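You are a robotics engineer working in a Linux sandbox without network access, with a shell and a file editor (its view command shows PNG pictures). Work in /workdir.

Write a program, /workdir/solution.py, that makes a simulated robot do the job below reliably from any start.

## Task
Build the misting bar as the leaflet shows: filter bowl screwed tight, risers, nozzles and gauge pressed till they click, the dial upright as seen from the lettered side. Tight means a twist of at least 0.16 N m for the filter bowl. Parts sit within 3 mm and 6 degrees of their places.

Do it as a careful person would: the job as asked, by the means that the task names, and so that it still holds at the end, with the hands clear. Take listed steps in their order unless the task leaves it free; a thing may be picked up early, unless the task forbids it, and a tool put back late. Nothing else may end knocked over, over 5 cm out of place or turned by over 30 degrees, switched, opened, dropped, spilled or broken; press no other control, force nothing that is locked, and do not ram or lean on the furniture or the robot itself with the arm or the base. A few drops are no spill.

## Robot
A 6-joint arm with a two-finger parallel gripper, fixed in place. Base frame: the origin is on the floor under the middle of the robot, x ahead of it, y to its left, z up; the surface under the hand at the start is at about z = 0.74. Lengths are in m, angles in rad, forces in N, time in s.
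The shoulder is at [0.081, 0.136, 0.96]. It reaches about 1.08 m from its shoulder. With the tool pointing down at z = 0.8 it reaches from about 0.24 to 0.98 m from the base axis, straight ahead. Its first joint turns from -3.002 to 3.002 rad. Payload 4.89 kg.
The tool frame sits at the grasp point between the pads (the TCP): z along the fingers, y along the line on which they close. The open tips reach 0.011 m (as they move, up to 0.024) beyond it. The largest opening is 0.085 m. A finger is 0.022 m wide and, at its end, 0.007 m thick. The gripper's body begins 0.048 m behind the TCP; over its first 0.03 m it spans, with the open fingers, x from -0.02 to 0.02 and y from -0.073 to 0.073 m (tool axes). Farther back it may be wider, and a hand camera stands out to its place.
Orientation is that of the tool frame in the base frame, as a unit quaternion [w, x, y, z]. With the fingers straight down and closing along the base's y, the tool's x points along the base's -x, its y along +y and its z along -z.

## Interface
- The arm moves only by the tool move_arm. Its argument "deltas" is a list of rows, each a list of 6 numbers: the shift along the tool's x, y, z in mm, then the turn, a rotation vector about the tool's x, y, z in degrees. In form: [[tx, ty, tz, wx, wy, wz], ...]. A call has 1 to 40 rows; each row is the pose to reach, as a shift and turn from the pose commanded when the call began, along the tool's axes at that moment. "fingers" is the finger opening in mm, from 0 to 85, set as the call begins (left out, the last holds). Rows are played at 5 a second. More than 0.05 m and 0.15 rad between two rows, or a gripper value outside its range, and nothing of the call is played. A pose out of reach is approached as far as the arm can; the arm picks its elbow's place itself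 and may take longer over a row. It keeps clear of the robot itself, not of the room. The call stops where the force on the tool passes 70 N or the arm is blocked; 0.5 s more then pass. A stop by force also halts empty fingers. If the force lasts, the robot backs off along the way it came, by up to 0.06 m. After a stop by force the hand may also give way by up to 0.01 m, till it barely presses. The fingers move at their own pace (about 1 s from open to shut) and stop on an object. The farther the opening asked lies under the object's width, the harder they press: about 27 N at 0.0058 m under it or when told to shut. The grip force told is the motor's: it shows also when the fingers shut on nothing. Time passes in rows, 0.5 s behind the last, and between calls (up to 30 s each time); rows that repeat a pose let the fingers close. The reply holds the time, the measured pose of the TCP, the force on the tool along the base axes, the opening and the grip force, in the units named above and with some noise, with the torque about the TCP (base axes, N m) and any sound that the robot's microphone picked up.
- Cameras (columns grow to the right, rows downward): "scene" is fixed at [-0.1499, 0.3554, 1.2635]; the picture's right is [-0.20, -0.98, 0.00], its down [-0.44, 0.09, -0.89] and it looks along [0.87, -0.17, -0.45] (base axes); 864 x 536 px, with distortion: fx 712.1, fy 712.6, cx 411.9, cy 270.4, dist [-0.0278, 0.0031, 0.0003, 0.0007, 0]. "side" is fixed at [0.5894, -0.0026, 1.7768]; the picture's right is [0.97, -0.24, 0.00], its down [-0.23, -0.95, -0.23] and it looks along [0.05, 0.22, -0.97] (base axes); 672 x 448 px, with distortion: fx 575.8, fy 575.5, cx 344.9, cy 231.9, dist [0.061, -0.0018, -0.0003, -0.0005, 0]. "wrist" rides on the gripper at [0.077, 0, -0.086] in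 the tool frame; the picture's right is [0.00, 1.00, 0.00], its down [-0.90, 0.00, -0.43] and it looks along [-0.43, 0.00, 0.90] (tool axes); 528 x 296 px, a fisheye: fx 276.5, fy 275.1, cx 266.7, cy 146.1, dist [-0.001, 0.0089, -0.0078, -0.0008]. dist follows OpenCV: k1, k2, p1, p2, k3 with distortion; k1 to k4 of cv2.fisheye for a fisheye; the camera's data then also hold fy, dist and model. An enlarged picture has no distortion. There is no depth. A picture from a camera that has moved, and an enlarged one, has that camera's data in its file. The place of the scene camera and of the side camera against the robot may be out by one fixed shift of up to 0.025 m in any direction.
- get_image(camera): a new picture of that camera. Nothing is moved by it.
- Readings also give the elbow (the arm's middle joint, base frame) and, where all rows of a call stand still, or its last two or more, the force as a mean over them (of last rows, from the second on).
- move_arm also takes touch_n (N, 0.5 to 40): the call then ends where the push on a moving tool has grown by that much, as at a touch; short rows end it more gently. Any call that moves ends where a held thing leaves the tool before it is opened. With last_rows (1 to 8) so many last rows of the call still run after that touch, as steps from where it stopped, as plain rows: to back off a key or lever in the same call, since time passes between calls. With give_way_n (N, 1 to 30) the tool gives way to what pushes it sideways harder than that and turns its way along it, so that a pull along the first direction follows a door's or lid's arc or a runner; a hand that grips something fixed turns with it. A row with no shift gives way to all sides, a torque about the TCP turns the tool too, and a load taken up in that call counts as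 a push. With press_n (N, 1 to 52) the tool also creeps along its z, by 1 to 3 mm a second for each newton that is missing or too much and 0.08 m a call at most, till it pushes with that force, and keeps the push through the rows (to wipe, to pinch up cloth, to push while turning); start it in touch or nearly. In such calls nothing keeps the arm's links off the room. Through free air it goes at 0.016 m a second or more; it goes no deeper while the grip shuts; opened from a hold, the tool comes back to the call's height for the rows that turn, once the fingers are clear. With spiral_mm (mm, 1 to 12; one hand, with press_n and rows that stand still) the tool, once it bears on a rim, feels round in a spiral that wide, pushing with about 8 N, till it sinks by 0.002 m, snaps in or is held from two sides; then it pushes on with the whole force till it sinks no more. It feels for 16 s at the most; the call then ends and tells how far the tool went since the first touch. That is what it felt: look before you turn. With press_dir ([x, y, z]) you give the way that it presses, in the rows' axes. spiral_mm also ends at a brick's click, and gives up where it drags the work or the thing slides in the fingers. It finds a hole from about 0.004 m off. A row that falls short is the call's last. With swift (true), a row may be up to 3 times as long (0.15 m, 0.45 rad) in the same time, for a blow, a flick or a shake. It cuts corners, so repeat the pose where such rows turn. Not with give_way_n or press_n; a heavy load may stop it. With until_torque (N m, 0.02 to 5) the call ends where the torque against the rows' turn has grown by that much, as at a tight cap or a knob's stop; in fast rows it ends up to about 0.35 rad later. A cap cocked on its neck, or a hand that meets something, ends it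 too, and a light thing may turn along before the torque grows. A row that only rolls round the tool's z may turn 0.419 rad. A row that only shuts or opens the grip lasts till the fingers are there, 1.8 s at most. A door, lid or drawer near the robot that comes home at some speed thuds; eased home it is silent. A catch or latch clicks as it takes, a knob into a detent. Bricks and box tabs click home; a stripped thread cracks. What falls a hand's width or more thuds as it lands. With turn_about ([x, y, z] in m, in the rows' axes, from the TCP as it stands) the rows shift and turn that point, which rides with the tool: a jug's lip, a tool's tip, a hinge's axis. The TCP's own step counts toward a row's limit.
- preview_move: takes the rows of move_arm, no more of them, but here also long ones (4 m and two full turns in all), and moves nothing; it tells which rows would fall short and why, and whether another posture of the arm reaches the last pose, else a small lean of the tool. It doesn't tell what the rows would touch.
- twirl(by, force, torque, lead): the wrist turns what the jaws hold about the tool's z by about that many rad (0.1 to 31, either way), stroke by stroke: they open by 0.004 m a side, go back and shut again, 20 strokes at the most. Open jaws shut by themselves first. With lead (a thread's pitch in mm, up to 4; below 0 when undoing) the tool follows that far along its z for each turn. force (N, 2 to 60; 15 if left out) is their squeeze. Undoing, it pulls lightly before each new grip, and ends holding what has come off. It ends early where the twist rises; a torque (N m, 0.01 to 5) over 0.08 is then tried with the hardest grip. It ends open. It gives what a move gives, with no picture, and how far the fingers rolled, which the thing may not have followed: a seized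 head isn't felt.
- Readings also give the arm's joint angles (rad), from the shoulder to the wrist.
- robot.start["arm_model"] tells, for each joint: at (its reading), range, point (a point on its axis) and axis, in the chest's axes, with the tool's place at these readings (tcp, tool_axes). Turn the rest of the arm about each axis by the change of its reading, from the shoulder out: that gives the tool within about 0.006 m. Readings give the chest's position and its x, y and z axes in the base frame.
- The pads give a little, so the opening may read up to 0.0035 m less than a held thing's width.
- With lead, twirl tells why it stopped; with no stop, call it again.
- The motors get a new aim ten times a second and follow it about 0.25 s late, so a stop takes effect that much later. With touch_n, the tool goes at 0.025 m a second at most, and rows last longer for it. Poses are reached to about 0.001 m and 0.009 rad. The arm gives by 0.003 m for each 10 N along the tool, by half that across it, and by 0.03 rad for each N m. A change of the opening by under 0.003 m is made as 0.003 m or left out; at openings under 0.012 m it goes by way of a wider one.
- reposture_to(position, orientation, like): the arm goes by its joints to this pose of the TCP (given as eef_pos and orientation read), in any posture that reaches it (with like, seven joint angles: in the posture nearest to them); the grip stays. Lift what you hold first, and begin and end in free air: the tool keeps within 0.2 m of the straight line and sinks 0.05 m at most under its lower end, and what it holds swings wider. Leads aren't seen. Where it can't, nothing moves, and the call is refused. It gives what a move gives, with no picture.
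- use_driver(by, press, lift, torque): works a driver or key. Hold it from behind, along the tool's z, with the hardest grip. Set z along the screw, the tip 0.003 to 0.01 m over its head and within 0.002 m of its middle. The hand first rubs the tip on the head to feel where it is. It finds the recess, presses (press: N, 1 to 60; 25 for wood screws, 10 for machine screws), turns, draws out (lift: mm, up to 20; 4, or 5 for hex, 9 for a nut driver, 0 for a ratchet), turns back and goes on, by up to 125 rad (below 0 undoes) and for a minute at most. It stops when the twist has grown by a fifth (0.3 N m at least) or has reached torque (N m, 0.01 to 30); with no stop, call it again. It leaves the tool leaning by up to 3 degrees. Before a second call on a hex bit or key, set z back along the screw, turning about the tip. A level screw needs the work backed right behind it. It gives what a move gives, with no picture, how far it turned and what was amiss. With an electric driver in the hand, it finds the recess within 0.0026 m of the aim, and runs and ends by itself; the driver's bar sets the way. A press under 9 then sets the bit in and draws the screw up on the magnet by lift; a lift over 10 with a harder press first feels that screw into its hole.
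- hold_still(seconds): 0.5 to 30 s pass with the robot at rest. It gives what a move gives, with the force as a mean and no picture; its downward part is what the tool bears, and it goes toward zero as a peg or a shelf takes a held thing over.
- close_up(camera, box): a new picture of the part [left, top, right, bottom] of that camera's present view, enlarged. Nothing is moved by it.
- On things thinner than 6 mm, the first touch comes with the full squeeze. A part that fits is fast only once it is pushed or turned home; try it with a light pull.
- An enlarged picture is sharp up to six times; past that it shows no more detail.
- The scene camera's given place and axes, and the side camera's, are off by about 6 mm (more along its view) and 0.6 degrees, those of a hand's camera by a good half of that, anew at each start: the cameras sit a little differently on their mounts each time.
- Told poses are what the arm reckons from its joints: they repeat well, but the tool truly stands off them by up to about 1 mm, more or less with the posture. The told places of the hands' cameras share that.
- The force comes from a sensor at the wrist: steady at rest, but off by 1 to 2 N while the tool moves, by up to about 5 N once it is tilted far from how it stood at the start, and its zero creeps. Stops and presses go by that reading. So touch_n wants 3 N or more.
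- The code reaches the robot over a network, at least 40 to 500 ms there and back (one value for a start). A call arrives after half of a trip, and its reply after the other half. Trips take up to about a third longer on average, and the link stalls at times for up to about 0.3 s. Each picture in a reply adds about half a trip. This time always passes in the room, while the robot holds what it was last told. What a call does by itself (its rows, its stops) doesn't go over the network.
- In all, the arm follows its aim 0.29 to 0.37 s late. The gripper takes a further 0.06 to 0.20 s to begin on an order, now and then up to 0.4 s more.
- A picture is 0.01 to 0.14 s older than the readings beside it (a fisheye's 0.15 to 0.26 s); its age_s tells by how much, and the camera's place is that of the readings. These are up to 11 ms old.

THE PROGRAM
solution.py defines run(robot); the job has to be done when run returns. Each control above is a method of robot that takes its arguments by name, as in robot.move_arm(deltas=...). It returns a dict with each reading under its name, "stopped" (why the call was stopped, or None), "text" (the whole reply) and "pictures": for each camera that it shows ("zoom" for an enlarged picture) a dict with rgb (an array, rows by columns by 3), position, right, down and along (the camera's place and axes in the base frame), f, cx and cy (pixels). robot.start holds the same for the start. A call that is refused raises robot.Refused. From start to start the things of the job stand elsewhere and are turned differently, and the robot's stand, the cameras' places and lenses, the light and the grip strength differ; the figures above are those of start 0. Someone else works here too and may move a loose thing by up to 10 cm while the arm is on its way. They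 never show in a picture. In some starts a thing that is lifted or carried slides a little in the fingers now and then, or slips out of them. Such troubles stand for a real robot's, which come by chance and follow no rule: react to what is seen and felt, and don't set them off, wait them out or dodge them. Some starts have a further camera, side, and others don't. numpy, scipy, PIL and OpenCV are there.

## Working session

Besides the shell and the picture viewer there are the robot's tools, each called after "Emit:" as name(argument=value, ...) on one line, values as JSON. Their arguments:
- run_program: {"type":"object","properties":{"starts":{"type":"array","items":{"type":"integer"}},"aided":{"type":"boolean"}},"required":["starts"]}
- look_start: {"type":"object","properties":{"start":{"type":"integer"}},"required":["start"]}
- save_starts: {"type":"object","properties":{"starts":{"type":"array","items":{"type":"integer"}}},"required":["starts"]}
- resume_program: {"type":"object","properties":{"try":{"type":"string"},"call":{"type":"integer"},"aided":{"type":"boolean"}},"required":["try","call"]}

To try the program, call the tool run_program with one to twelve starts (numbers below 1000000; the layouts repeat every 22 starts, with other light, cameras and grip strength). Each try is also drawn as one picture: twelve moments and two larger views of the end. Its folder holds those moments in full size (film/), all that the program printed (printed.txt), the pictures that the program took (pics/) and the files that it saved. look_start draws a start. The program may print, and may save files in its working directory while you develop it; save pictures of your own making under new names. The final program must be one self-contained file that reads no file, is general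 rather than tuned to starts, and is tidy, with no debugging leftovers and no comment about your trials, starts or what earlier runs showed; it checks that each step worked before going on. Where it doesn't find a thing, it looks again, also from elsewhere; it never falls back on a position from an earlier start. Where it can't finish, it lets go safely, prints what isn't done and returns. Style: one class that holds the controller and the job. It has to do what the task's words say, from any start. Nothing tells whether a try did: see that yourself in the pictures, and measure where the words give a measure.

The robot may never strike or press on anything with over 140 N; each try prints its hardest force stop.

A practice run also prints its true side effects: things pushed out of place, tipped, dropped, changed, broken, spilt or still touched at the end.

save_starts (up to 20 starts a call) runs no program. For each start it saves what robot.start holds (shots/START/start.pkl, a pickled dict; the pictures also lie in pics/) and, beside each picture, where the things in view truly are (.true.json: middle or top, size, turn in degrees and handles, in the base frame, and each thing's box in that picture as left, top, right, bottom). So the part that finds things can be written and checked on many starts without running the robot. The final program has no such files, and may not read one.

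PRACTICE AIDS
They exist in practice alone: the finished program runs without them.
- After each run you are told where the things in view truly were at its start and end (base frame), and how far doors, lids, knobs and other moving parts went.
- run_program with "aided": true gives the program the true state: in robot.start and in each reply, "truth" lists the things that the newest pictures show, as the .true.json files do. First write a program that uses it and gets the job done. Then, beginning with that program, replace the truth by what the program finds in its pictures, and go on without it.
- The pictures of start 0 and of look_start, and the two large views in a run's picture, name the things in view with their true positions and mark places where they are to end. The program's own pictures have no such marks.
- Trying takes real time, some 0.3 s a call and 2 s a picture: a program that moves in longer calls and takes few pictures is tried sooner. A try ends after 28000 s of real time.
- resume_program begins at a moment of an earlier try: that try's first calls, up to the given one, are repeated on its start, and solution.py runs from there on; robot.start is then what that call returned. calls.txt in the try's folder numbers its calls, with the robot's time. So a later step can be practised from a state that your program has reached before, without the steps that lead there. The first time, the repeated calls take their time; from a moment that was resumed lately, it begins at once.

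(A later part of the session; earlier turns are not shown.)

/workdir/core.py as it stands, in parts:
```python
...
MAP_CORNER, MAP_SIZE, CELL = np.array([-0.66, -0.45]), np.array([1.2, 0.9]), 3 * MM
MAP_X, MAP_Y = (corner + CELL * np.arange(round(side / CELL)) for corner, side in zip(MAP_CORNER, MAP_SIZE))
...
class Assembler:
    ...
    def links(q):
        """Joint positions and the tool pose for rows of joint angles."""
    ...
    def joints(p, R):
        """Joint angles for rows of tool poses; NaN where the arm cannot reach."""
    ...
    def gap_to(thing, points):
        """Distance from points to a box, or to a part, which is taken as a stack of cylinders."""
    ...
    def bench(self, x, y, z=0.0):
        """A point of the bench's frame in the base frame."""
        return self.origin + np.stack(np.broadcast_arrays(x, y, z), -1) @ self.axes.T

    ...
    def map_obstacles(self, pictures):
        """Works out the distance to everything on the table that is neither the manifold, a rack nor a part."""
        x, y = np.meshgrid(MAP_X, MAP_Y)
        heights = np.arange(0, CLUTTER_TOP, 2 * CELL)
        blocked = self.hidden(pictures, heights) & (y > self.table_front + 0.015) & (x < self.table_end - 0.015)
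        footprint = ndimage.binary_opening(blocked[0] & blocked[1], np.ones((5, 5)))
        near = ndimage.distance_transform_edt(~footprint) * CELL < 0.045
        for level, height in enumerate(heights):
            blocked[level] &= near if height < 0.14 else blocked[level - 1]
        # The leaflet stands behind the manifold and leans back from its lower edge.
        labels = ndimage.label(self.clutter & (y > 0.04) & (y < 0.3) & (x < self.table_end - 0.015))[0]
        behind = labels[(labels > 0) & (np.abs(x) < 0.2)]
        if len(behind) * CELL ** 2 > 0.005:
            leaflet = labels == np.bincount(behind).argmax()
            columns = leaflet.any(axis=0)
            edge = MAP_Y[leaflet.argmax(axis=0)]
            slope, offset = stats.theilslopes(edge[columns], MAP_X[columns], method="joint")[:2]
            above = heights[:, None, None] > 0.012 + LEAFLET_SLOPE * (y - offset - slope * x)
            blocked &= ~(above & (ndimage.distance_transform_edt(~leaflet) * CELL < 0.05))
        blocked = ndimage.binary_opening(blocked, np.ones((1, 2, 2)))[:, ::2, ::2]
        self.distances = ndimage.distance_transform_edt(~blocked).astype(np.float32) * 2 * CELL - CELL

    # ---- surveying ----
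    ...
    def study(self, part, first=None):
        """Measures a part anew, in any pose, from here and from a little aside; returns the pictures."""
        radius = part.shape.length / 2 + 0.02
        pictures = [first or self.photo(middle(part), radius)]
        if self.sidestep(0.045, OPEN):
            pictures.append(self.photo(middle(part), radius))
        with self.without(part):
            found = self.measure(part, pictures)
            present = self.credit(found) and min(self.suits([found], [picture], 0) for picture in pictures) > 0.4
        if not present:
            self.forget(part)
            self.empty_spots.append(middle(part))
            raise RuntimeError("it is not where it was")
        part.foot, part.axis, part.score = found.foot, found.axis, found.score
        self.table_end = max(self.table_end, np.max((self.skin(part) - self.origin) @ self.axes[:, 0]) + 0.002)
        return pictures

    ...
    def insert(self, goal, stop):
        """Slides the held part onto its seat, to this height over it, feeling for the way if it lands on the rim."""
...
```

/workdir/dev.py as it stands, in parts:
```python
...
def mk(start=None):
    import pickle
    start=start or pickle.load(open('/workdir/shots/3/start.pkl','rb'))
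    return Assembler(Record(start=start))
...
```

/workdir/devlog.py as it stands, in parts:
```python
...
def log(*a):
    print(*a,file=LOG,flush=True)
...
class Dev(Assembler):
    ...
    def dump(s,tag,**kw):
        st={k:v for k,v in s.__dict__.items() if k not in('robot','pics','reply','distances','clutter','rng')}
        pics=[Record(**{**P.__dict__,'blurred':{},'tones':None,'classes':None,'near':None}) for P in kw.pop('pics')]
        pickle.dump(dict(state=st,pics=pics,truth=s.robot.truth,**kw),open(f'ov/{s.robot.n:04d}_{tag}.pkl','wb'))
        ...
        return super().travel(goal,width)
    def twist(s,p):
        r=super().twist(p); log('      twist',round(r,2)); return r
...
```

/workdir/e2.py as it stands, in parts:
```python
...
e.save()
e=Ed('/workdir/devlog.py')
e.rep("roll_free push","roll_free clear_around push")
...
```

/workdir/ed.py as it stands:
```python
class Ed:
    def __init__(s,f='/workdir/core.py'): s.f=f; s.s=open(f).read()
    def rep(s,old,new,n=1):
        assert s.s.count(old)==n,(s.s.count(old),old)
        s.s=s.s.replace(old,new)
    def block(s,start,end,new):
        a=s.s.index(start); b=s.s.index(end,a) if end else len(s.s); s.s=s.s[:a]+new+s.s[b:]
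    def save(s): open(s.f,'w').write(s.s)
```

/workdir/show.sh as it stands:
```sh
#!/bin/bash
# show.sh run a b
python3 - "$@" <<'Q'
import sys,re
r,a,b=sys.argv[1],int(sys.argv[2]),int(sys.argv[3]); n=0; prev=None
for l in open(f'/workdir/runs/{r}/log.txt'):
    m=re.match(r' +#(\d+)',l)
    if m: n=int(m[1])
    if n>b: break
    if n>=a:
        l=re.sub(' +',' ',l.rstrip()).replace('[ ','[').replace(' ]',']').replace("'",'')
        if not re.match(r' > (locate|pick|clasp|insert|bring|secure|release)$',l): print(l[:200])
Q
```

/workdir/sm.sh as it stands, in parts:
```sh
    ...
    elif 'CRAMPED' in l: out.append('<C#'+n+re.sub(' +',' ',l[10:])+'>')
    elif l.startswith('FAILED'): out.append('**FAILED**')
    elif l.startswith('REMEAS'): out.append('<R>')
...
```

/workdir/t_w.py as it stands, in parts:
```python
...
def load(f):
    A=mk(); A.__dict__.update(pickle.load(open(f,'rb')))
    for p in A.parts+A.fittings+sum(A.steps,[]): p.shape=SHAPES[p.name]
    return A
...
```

```bash
cd /workdir; ./show.sh 055_start3007 30 70 | cut -c1-170 | head -70; grep -A16 SURVEY runs/055_start3007/log.txt | cut -c1-120; python3 - <<'E'
import cv2,numpy as np
ims=[cv2.putText(cv2.resize(cv2.imread(f'runs/054_start3007/pics/{n:03d}_zoom.png'),(320,320)),str(n),(5,20),0,0.7,(255,255,255),2) for n in (52,59,62,64,66,69,71,74)]
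cv2.imwrite('pics/m.png',np.vstack([np.hstack(ims[:4]),np.hstack(ims[4:])]))
E
cat runs/054_start3007/pics/071_zoom.json; sed -n 25,45p runs/054_start3007/calls.txt | tr '\n' ';'; sed -n 70,90p runs/054_start3007/calls.txt | tr '\n' ';'
```

```text
 #30 t38 n10 {fingers: 85.0} [-185.5 -22.5 331.2] F [-1.3 0.5 -0.1] Tz 0.04 w 85.2
 #32 t41 n9 {fingers: 85.0} [-324.6 -80.9 350.1] F [-0.2 0.4 0.6] Tz -0.01 w 85.2
 register 0.55
SURVEY [0.5728 0.5312 0.7386] [-2.6 2.3 -1.7 -4.4 5.7 3.5] 15 racks 2
 blue riser foot[-174.4 -130.7 11.6] ax[0.01 0.01 1.] sc0.86
 red riser foot[-277.7 -130.4 12.6] ax[-0.01 0.01 1.] sc0.74
 green riser foot[-226.2 -130.3 12.3] ax[0.01 0.01 1.] sc0.87
 yellow riser foot[-123.3 -130.8 10.7] ax[0.02 0.01 1.] sc0.87
 blue nozzle foot[44.1 -83.2 8.4] ax[0.97 0.23 0.08] sc0.76
 red nozzle foot[-280.2 -17.2 9.] ax[0.99 -0.1 0.06] sc0.75
 green nozzle foot[-306.3 -71.6 9.] ax[-0.36 0.92 0.15] sc0.74
 yellow nozzle foot[-186. -199.6 9.5] ax[-0.99 -0.08 0.1] sc0.85
 cartridge foot[-76.5 108.7 -1.] ax[-0.01 -0. 1.] sc0.70
 gauge foot[299.9 -113.9 -1.6] ax[0.01 -0.03 1.] sc0.84
 bowl foot[288.5 69.9 23.] ax[0.54 0.84 -0.06] sc0.40
 strainer foot[145.3 -233.9 0.4] ax[-0. 0.04 1.] sc0.71
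 strainer foot[248.1 -4.2 -1.2] ax[-0.04 0.01 1.] sc0.69
 strainer foot[64.2 93.1 -1.5] ax[-0.05 0.01 1.] sc0.68
 strainer foot[-244.1 71.7 -0.6] ax[-0. -0.01 1.] sc0.68
CHECKPOINT 33
INSTALL cartridge foot[134.5 0. 46.] ax[0. 0. 1.] sc0.00
 plan merit 0.92 phi 0 tilt 1 open 38 0.3s
 #34 t74 n11 {fingers: 85.0} [-76.8 109.3 104.1] F [-0.9 0.7 0.4] Tz 0.0 w 85.2
 #36 t75 n3 {fingers: 85.0} [-120.7 120.6 124.3] F [-0.3 -0.2 0.1] Tz -0.01 w 85.2
 study cartridge foot[-77. 109.8 0.2] ax[0. 0. 1.] sc0.89 err[-2.6 2.2 -1.3] 0d
 plan merit 0.96 phi -0 tilt 0 open 38 0.2s
 #38 t78 n3 {fingers: 38.0} [-77.6 110.2 104.6] F [-0.4 0.2 0.5] Tz 0.0 w 38.4
 #39 t81 n12 {touch_n: 6.0} [-77.5 109.7 45.5] F [-0.4 0.6 0.6] Tz 0.01 w 38.4
 #40 t83 n1 {fingers: 0.0} [-77.5 109.8 45.4] F [-0.6 0.6 0.7] Tz 0.01 w 23.2
 #41 t85 n10 {touch_n: 8.0} [-77.4 110.4 80.2] F [-0.6 0.3 -0.4] Tz -0.01 w 23.2
 #42 t88 n11 [134.6 -0.2 125.3] F [-0.7 0.3 0.1] Tz -0.01 w 23.2
 grip cartridge foot[134.7 0.1 80.1] ax[-0. -0. 1.] sc0.89 was err[0. 1.7 -1.4] 0d moved [0. 0. 0.] phi 0.1 err[0. 1.7 -1.4] 0d | still 0.91 best 0.91 err[-1.8 1.5 0.2] 0
 #44 t90 n3 {touch_n: 7.0} [134.5 -0.1 112.9] F [-0.6 0.2 0.6] Tz 0.01 w 23.2
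 #45 t93 n8 {touch_n: 5.0} [135.6 0.3 91.5] F [1.8 -0.6 1.8] Tz 0.01 w 23.2
 #46 t94 n1 {fingers: 34.0} [134.9 -0.3 90.6] F [-0.7 0.3 1.] Tz 0.0 w 34.0
 #47 t96 n5 [134.7 -0.2 150.3] F [-0.6 0.2 0.6] Tz -0.01 w 34.0
 #48 t97 n1 {fingers: 85.0} [134.6 -0.2 150.2] F [-0.7 0.4 0.3] Tz 0.0 w 85.2
DONE cartridge 57s
CHECKPOINT 49
INSTALL bowl foot[134.5 0. 36.] ax[0. 0. 1.] sc0.00
 plan merit -0.65 phi -105 tilt 32 open 53 VIA bowl foot[240.3 -167.4 22.3] ax[-0.37 -0.93 0.] sc0.00 0.3s
 #50 t103 n22 {fingers: 85.0} [234.2 78.6 122.4] F [-0.1 -0.3 0.5] Tz 0.02 w 85.2
 #52 t104 n3 {fingers: 85.0} [246. 35.1 143.] F [0.1 0.1 0.6] Tz -0.02 w 85.2
 study bowl foot[320.8 118.9 24.3] ax[-0.6 -0.8 -0.03] sc0.60 err[-2.8 0.4 -0.3] 1d
 plan merit 0.42 phi 60 tilt 35 open 59 0.0s
 #54 t111 n20 {fingers: 85.0} [286.3 77.9 93.9] F [0.1 0. 0.7] Tz -0.01 w 85.2
 #56 t112 n3 {fingers: 85.0} [251.7 104.2 113.7] F [0.6 -0.3 0.7] Tz 0.0 w 85.2
 study bowl foot[321.3 120.3 24.3] ax[-0.6 -0.8 -0.03] sc0.65 err[-2.2 1.7 -0.3] 0d
 plan merit 0.43 phi 60 tilt 35 open 59 0.0s
 #58 t114 n3 {fingers: 58.6} [286.6 79.5 93.9] F [0.2 0.1 0.5] Tz -0.02 w 59.2
 #59 t118 n12 {touch_n: 6.0} [286.9 79.4 34.4] F [0.5 -0.1 0.8] Tz 0.0 w 59.2
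 #60 t120 n1 {fingers: 0.0} [286.9 79.4 34.2] F [0.6 -0.1 0.9] Tz -0.02 w 40.0
 #61 t122 n10 {touch_n: 8.0} [287.1 79.3 69.4] F [0.1 -0.1 -0.1] Tz -0.01 w 40.0
 #62 t128 n24 [125.4 -7.2 164.8] F [1.4 0.1 -0.3] Tz -0.04 w 40.0
 grip bowl foot[135.2 0.3 112.] ax[-0. -0. 1.] sc0.65 was err[-1.7 -0.2 0.5] 1d moved [0. 0. 0.] phi 59.9 err[-1.7 -0.2 0.5] 1d | still 0.72 best 0.72 err[-3.4 -1.7 0.3] 
 #64 t130 n2 {touch_n: 7.0} [124.5 -7.8 153.2] F [1. -0.4 -0.1] Tz 0.02 w 40.0
 #65 t135 n20 {touch_n: 5.0} [125.4 -7.8 97.] F [1.3 0.2 1.1] Tz -0.06 w 39.6 STOP 20: touch
 > tighten
 #66 t136 n1 {fingers: 51.0} [125.4 -7.8 97.] F [0.8 -0.1 0.1] Tz -0.02 w 50.8
 #67 t138 n4 [125.4 -7.7 156.3] F [1.1 -0.4 -0.5] Tz 0.01 w 50.8
 > grip_to_turn
 #68 t140 n11 {fingers: 61.0} [134.7 0.3 157.1] F [-0.7 0.2 0.4] Tz 0.0 w 60.8
 #69 t144 n13 {touch_n: 6.0} [134.3 0.1 97.] F [-0.4 0.5 0.9] Tz 0.01 w 60.8
 #70 t145 n1 {fingers: 0.0} [134.9 -0.4 97.2] F [-1.8 -2.3 0.9] Tz 0.0 w 40.8
SURVEY [0.5728 0.5312 0.7386] [-2.6  2.3 -1.7 -4.4  5.7  3.5] 15 racks 2
    blue riser foot[-174.4 -130.7   11.6] ax[0.01 0.01 1.  ] sc0.86
    red riser foot[-277.7 -130.4   12.6] ax[-0.01  0.01  1.  ] sc0.74
    green riser foot[-226.2 -130.3   12.3] ax[0.01 0.01 1.  ] sc0.87
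    yellow riser foot[-123.3 -130.8   10.7] ax[0.02 0.01 1.  ] sc0.87
    blue nozzle foot[ 44.1 -83.2   8.4] ax[0.97 0.23 0.08] sc0.76
    red nozzle foot[-280.2  -17.2    9. ] ax[ 0.99 -0.1   0.06] sc0.75
    green nozzle foot[-306.3  -71.6    9. ] ax[-0.36  0.92  0.15] sc0.74
    yellow nozzle foot[-186.  -199.6    9.5] ax[-0.99 -0.08  0.1 ] sc0.85
    cartridge foot[-76.5 108.7  -1. ] ax[-0.01 -0.    1.  ] sc0.70
    gauge foot[ 299.9 -113.9   -1.6] ax[ 0.01 -0.03  1.  ] sc0.84
    bowl foot[288.5  69.9  23. ] ax[ 0.54  0.84 -0.06] sc0.40
    strainer foot[ 145.3 -233.9    0.4] ax[-0.    0.04  1.  ] sc0.71
    strainer foot[248.1  -4.2  -1.2] ax[-0.04  0.01  1.  ] sc0.69
    strainer foot[64.2 93.1 -1.5] ax[-0.05  0.01  1.  ] sc0.68
    strainer foot[-244.1   71.7   -0.6] ax[-0.   -0.01  1.  ] sc0.68
CHECKPOINT 33
{"position": [0.6156, 0.5113, 1.1804], "right": [-0.4995, -0.837, 0.2234], "down": [-0.7815, 0.5467, 0.3006], "along": [-0.3738, -0.0245, -0.9272], "f": 358.9, "cx": 265.3, "cy": 292.4, "age_s": 0.223}25 32.2 s move_arm;26 32.3 s close_up;27 32.4 s close_up;28 34.4 s move_arm;29 34.5 s close_up;30 37.3 s move_arm;31 37.3 s close_up;32 39.9 s move_arm;33 40.0 s close_up;34 72.9 s move_arm;35 73.0 s close_up;36 74.4 s move_arm;37 74.4 s close_up;38 77.1 s move_arm;39 80.2 s move_arm;40 81.7 s move_arm;41 84.4 s move_arm;42 87.3 s move_arm;43 87.4 s close_up;44 89.4 s move_arm;45 91.7 s move_arm;70 128.2 s move_arm;71 128.3 s close_up;72 137.1 s move_arm;73 137.1 s close_up;74 138.5 s move_arm;75 138.6 s close_up;76 149.2 s move_arm;77 149.3 s close_up;78 150.7 s move_arm;79 150.8 s close_up;80 162.0 s move_arm;81 162.1 s close_up;82 163.5 s move_arm;83 163.5 s close_up;84 175.0 s move_arm;85 175.1 s close_up;86 176.5 s move_arm;87 176.5 s close_up;88 189.3 s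 move_arm;89 189.3 s close_up;90 190.7 s move_arm;
```

View /workdir/pics/m.png

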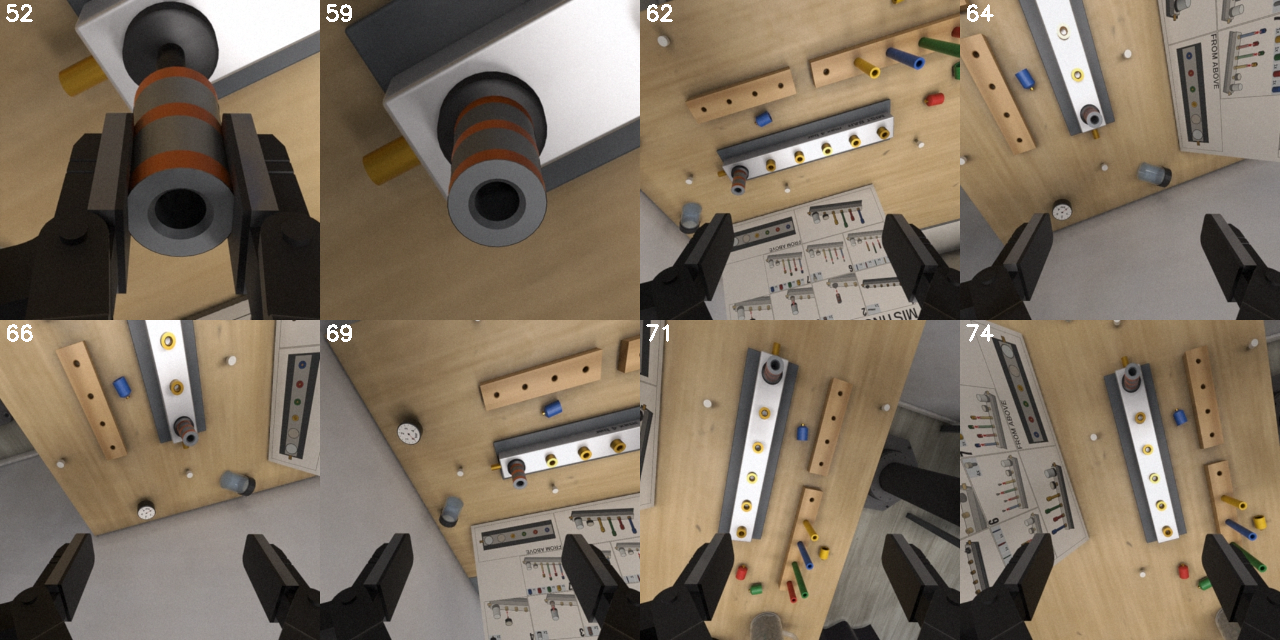

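```bash
cd /workdir; export OMP_NUM_THREADS=1; python3 - <<'E'
from dev import *
import pickle,glob
np.set_printoptions(precision=2,suppress=True,linewidth=200)
n=0
for f in sorted(glob.glob('shots/*/start.pkl'),key=lambda f:int(f.split('/')[1])):
    s=pickle.load(open(f,'rb')); A=mk(s); n+=1
    if not np.abs(A.joints(A.p[None],A.R[None])[0]-A.q).max()<0.2:
        k=int(f.split('/')[1]); L=A.links(A.q[None]); print(k,k%22,A.q,A.p,'elbow',L.elbow[0],'w0',L.wrist0[0])
print(n)
print(s['arm_model'])
E
ls -d runs/*start{307,993,1047,1201,1267,1275,1311,1341,1385,1399,1627,1649} 2>/dev/null | tr '\n' ' '; for r in runs/*start{307,1399,1627}; do echo "== $r"; head -c 900 $r/printed.txt; done
```

```text
307 21 [ 1.67 -1.59  1.46 -0.13  1.57  1.67] [-0.04 -0.39  1.1 ] elbow [ 0.1  -0.42  0.95] w0 [ 0.11 -0.47  1.34]
1267 13 [ 1.62 -1.59  1.45 -0.14  1.57  1.62] [-0.06 -0.38  1.1 ] elbow [ 0.08 -0.42  0.95] w0 [ 0.08 -0.48  1.34]
1399 13 [ 1.57 -1.59  1.45 -0.14  1.57  1.57] [-0.07 -0.38  1.1 ] elbow [ 0.06 -0.42  0.95] w0 [ 0.06 -0.48  1.34]
1627 21 [ 1.66 -1.59  1.46 -0.13  1.57  1.66] [-0.04 -0.39  1.1 ] elbow [ 0.1  -0.42  0.95] w0 [ 0.1  -0.47  1.34]
1649 21 [ 1.68 -1.59  1.46 -0.13  1.57  1.68] [-0.03 -0.39  1.1 ] elbow [ 0.1  -0.42  0.95] w0 [ 0.11 -0.47  1.34]
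3005 13 [ 1.59 -1.59  1.45 -0.14  1.57  1.59] [-0.07 -0.38  1.1 ] elbow [ 0.07 -0.42  0.95] w0 [ 0.07 -0.48  1.34]
108
{'at': [1.58703, -1.58947, 0.0, 1.4488, -0.14085, 1.57027, 1.5872], 'range': [[-2.96706, 2.96706], [-1.65806, 1.95477], [0.0, 0.0], [0.03491, 2.86234], [-1.15192, 4.76475], [-2.96706, 2.96706], [-3.05433, 3.05433]], 'point': [[0.06, 0.0, 0.0], [-0.078, -0.0022, 0.0], [-0.078, -0.0022, 0.0], [0.0599, -0.425, -0.0079], [0.0608, -0.4799, 0.3802], [-0.0662, -0.482, 0.3802], [-0.0679, -0.382, 0.2802]], 'axis': [[0.0, 0.0, 1.0], [-0.9999, -0.0162, 0.0], [0.0, 0.0, 0.0], [-0.9999, -0.0162, 0.0], [0.9999, 0.0162, 0.0], [0.0162, -0.9999, 0.0002], [-0.0005, -0.0002, -1.0]], 'slides': [False, False, False, False, False, False, False], 'tcp': [-0.068, -0.382, 0.1382], 'tool_axes': [[-1.0, 0.0001, 0.0005], [0.0001, 1.0, -0.0002], [-0.0005, -0.0002, -1.0]]}
runs/030_start307 runs/034_start307 runs/035_start307 runs/036_start307 runs/037_start307 runs/038_start307 runs/039_start307 runs/042_start1399 runs/043_start1047 runs/043_start1201 runs/043_start1275 runs/043_start1311 runs/043_start1341 runs/043_start1385 runs/043_start1627 runs/043_start993 == runs/030_start307
Stopped: the robot refused: row 1 steps farther than a row can; nothing moved
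Not fitted: cartridge, bowl, gauge, red riser, yellow riser, blue riser, green riser, strainer, strainer, strainer, strainer, red nozzle, yellow nozzle, blue nozzle, green nozzle.
calls 4 pics 1 clock 6 real 10 cpu 2
== runs/034_start307
[ 1.67 -1.59  1.46 -0.13  1.57  1.67] [[-0.04 -0.39  1.1 ]] [-0.04 -0.39  1.1 ]
True [ 1.67 -0.84  0.43 -0.41  1.57  1.67] [-0.04 -0.39  1.36]
refused [-1.3   0.    1.2   1.2   1.57 -1.3 ] [ 0.31 -0.41  1.28] it found no way there; nothing moved
refused [-0.7   0.    1.2   1.2   1.57  0.  ] [ 0.5  -0.2   1.28] it found no way there; nothing moved
refused [0.   0.   1.2  1.2  1.57 0.  ] [0.53 0.13 1.28] it found no way there; nothing moved
refused [1.2  0.   1.2  1.2  1.57 1.2 ] [0.1  0.48 1.28] it found no way there; nothing moved
== runs/035_start307
[ 1.67 -1.59  1.46 -0.13  1.57  1.67] [[-0.04 -0.39  1.1 ]] [-0.04 -0.39  1.1 ]
True [ 1.67 -0.84  0.43 -0.41  1.57  1.67] [-0.04 -0.39  1.36]
refused [ 1.67 -0.61  0.57 -0.03  1.57  1.67] [-0.06 -0.17  1.46] it found no way there; nothing moved
refused [ 1.67 -0.37  0.71  0.35  1.57  1.67] [-0.08  0.06  1.48] it found no way there; nothing moved
refused [ 1.67 -0.14  0.86  0.72  1.57  1.67] [-0.1   0.29  1.43] it found no way there; nothing moved
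refused [1.67 0.1  1.   1.1  1.57 1.67] [-0.12  0.48  1.32] it found no way there; nothing moved
refused [ 1.45 -0.63  0.57 -0.06  1.57  1.45] [-0.09 -0.16  1.45] it found no way there; nothing moved
refused [ 1.23 -0.42  0.71  0.3   1.57  1.24] [-0.05  0.08  1.48] it found no way there; nothing moved
refused [ 1.02 -0.21  0.86  0.65  1.57  1.02] [0.08 0.28 1.45] it found no way there; nothing moved
refused [0.8  0.   1.   1.   1.57 0.8 ] [0.26== runs/036_start307
[ 1.67 -1.59  1.46 -0.13  1.57  1.67] [[-0.04 -0.39  1.1 ]] [-0.04 -0.39  1.1 ]
[ 1.67 -1.59  1.46 -0.13  1.57  1.67] [(0, 0.2, False), (0, -0.2, False), (1, 0.2, True), (2, -0.2, True), (3, 0.3, True), (4, 0.3, True), (5, -0.3, True)]
[ 1.67 -1.08  0.82 -0.25  1.57  1.67] [(0, 0.2, False), (0, -0.2, False), (1, 0.2, False), (2, -0.2, True), (3, 0.3, True), (4, 0.3, True), (5, -0.3, True)]
pan [ 1.67 -1.08  0.82 -0.25  1.58  1.67] [-0.04 -0.39  1.3 ]
pitch [ 1.67 -1.08  0.82  0.04  1.57  1.67] [-0.04 -0.32  1.34]
lift [ 1.67 -1.08  0.82  0.04  1.57  1.67] [-0.04 -0.32  1.34]
== runs/037_start307
[ 2.9  -1.59  1.46 -0.13  1.57  1.67] [ 1.79 -1.59  1.46 -0.13  1.57  1.67] would fall short: row 3, 4, 5, 6, 7, 8, 9, 10, 11, 12, 13, 14, 15, 16, 17, 18, 19, 20, 21, 22, 23, 24, 25, 26, 27, 28, 29, 30 (row 3: the arm would meet the robot's body;
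[ 0.5  -1.59  1.46 -0.13  1.57  1.67] [ 1.63 -1.59  1.46 -0.13  1.57  1.67] would fall short: row 1, 2, 3, 4, 5, 6, 7, 8, 9, 10, 11, 12, 13, 14, 15, 16, 17, 18, 19, 20, 21, 22, 23, 24, 25, 26, 27, 28, 29, 30 (row 1: the arm would meet the robot's
[1.67 0.   1.46 1.46 1.57 1.67] [ 1.67 -1.33  1.46  0.14  1.57  1.67] would fall short: row 5, 6, 7, 8, 9, 10, 11, 12, 13, 14, 15, 16, 17, 18, 19, 20, 21, 22, 23, 24, 25, 26, 27, 28, 29, 30 (row 5: the arm would meet the robot's body; short
[1.67 0.   1.46 1.46 1.57 0.  ] [ 1.67 -1.3   1.46  0.16  1.57  0.  ] would fall short: row 12, 13, 14, 15, 16, 17, 18, 19, 20, 21, 22, 23, 24, 25, 26, 27, 28, 29, 3== runs/038_start307
mv True [ 1.67 -0.75  0.3  -0.45  1.57  1.67] [-0.04 -0.37  1.38]
[ 1.67 -0.75  0.3   2.6   1.57  1.67] [ 1.67 -0.75  0.3  -0.21  1.57  1.67] would fall short: row 38 (row 3: the arm would meet the robot's body; short by 0.011 m and 0.035 rad; another posture of
[ 1.67  0.3   0.3  -0.5   1.57  1.67] [ 1.67 -0.67  0.28 -1.1   1.57  1.67] would fall short: row 38 (row 9: the arm would meet the robot's body; short by 0.02 m and 0.017 rad; another posture of 
[1.67 0.2  0.3  0.5  0.5  1.67] [ 1.67 -0.67  0.3  -0.37  0.5   1.67] would fall short: row 38 (row 13: the arm would meet the robot's body; short by 0.027 m and 0.0 rad; another posture of 
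[1.67 0.2  0.3  0.5  2.6  1.67] [ 1.67 -0.75  0.3  -0.45  1.98  1.67] would fall short: row 38 (row 4: the arm would meet the robot's body; short by 0.022 m and 0.087 rad; another posture of
[ 1.67 -0.75  0.3   1.5   1.57  1.67] [ 1.67 -0.75  0.3  -== runs/039_start307
True [ 1.67 -1.64  1.5  -0.9   1.57  1.67] pan+ [ 1.74 -1.64] pan- [ 1.66 -1.64]
True [ 1.67 -1.4   1.2  -0.9   1.57  1.67] pan+ [ 1.74 -1.4 ] pan- [ 1.66 -1.4 ]
True [ 1.67 -1.2   0.9  -0.9   1.57  1.67] pan+ [ 1.76 -1.2 ] pan- [ 1.66 -1.2 ]
True [ 1.67 -1.    0.6  -0.9   1.57  1.67] pan+ [ 1.79 -1.  ] pan- [ 1.66 -1.  ]
True [ 1.67 -0.85  0.4  -0.9   1.57  1.67] pan+ [ 1.82 -0.85] pan- [ 1.66 -0.85]
True [ 1.67 -0.75  0.3  -0.9   1.57  1.67] pan+ [ 1.86 -0.75] pan- [ 1.66 -0.75]
[ 1.72 -0.69  0.29 -0.9   1.57  1.68] [ 1.77 -0.65  0.29 -0.9   1.56  1.67] [ 1.83 -0.61  0.29 -0.9   1.56  1.67] [ 1.87 -0.57  0.28 -0.9   1.57  1.67] [ 1.89 -0.56  0.3  -0.9   1.57  1.67] [ 1.9  -0.56  0.31 -0.89  1.57  1.67] [ 1.91 -0.55  0.3  -0.9   1.57  1.67] [ 1.91 -0.55  0.31 -0.89  1.57  1.67] [ 1.93 -0.54  0.31 -0.89  1.57  1.67] [ 1.94 -0.54  0.31 -0.89  1.56  1.68] [ 1.94 -0.54  0.32 -0.89  1.57  1.== runs/042_start1399
[ 1.57 -1.59  1.45 -0.14  1.57  1.57]
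(array([ 1.75, -1.59]), "(row 12: the arm would meet the robot's body; short by 0.005 m and 0.017 rad; another posture of the arm reaches the last pose)")
(array([ 1.56, -1.59]), "(row 1: the arm would meet the robot's body; short by 0.003 m and 0.0 rad; another posture of the arm reaches the last pose)")
all refused 24
== runs/043_start1627
Stopped: the robot refused: it found no way there; nothing moved
Not fitted: cartridge, bowl, gauge, red riser, yellow riser, blue riser, green riser, strainer, strainer, strainer, strainer, red nozzle, yellow nozzle, blue nozzle, green nozzle.
calls 1 pics 0 clock 2 real 4 cpu 1
```

```bash
cd /workdir; export OMP_NUM_THREADS=1; python3 - <<'E'
from ed import Ed
e=Ed()
e.rep('''        blocked = ndimage.binary_opening(blocked, np.ones((1, 2, 2)))[:, ::2, ::2]
        self.distances = ndimage.distance_transform_edt(~blocked).astype(np.float32) * 2 * CELL - CELL
''','''        self.block(ndimage.binary_opening(blocked, np.ones((1, 2, 2)))[:, ::2, ::2])

    def block(self, cells):
        self.distances = ndimage.distance_transform_edt(~cells).astype(np.float32) * 2 * CELL - CELL

    def unmap(self, part):
        """Takes a part off the map of obstacles, where it was drawn if the survey did not recognise it."""
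        labels, count = ndimage.label(self.distances < 0)
        z, y, x = cells = np.nonzero(labels)
        gaps = self.gap_to(part, self.bench(MAP_X[2 * x], MAP_Y[2 * y], 2 * CELL * z))
        if not len(gaps) or gaps.min() > -0.002:
            return
        least, most = ndimage.extrema(gaps, labels[cells], np.arange(1, count + 1))[:2]
        labels[cells] *= (gaps > 0.012) & ~((least < 0.005) & (most < 0.09))[labels[cells] - 1]
        self.block(labels > 0)
''')
e.rep('''        self.table_end = max(self.table_end, np.max(''','''        self.unmap(part)
        self.table_end = max(self.table_end, np.max(''')
e.save()
d=Ed('/workdir/devlog.py')
d.rep('''    def twist(s,p):''','''    hide=()
    def find_parts(s,names,pics):
        if s.distances is None:
            if s.keep: s.dump('survey',pics=pics,part=s.fittings[0],before=s.fittings[0],clutter=s.clutter)
            names=list(names)
            for n in s.hide: names.remove(n)
        return super().find_parts(names,pics)
    def block(s,cells):
        log('   BLOCK',int(cells.sum()),s.distances is not None and int((s.distances<0).sum())); return super().block(cells)
    def twist(s,p):''')
d.save()
E
sed -i "s/    elif l.startswith('FAILED')/    elif 'BLOCK' in l and 'False' not in l: out.append('<B#'+n+l[8:]+'>')\n    elif l.startswith('FAILED')/" sm.sh
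cat > solution.py <<'E'
import sys; sys.path.insert(0,'/workdir')
import devlog
def run(robot): devlog.run(robot,keep=True,only=0)
E
```

```text
(no output)
```

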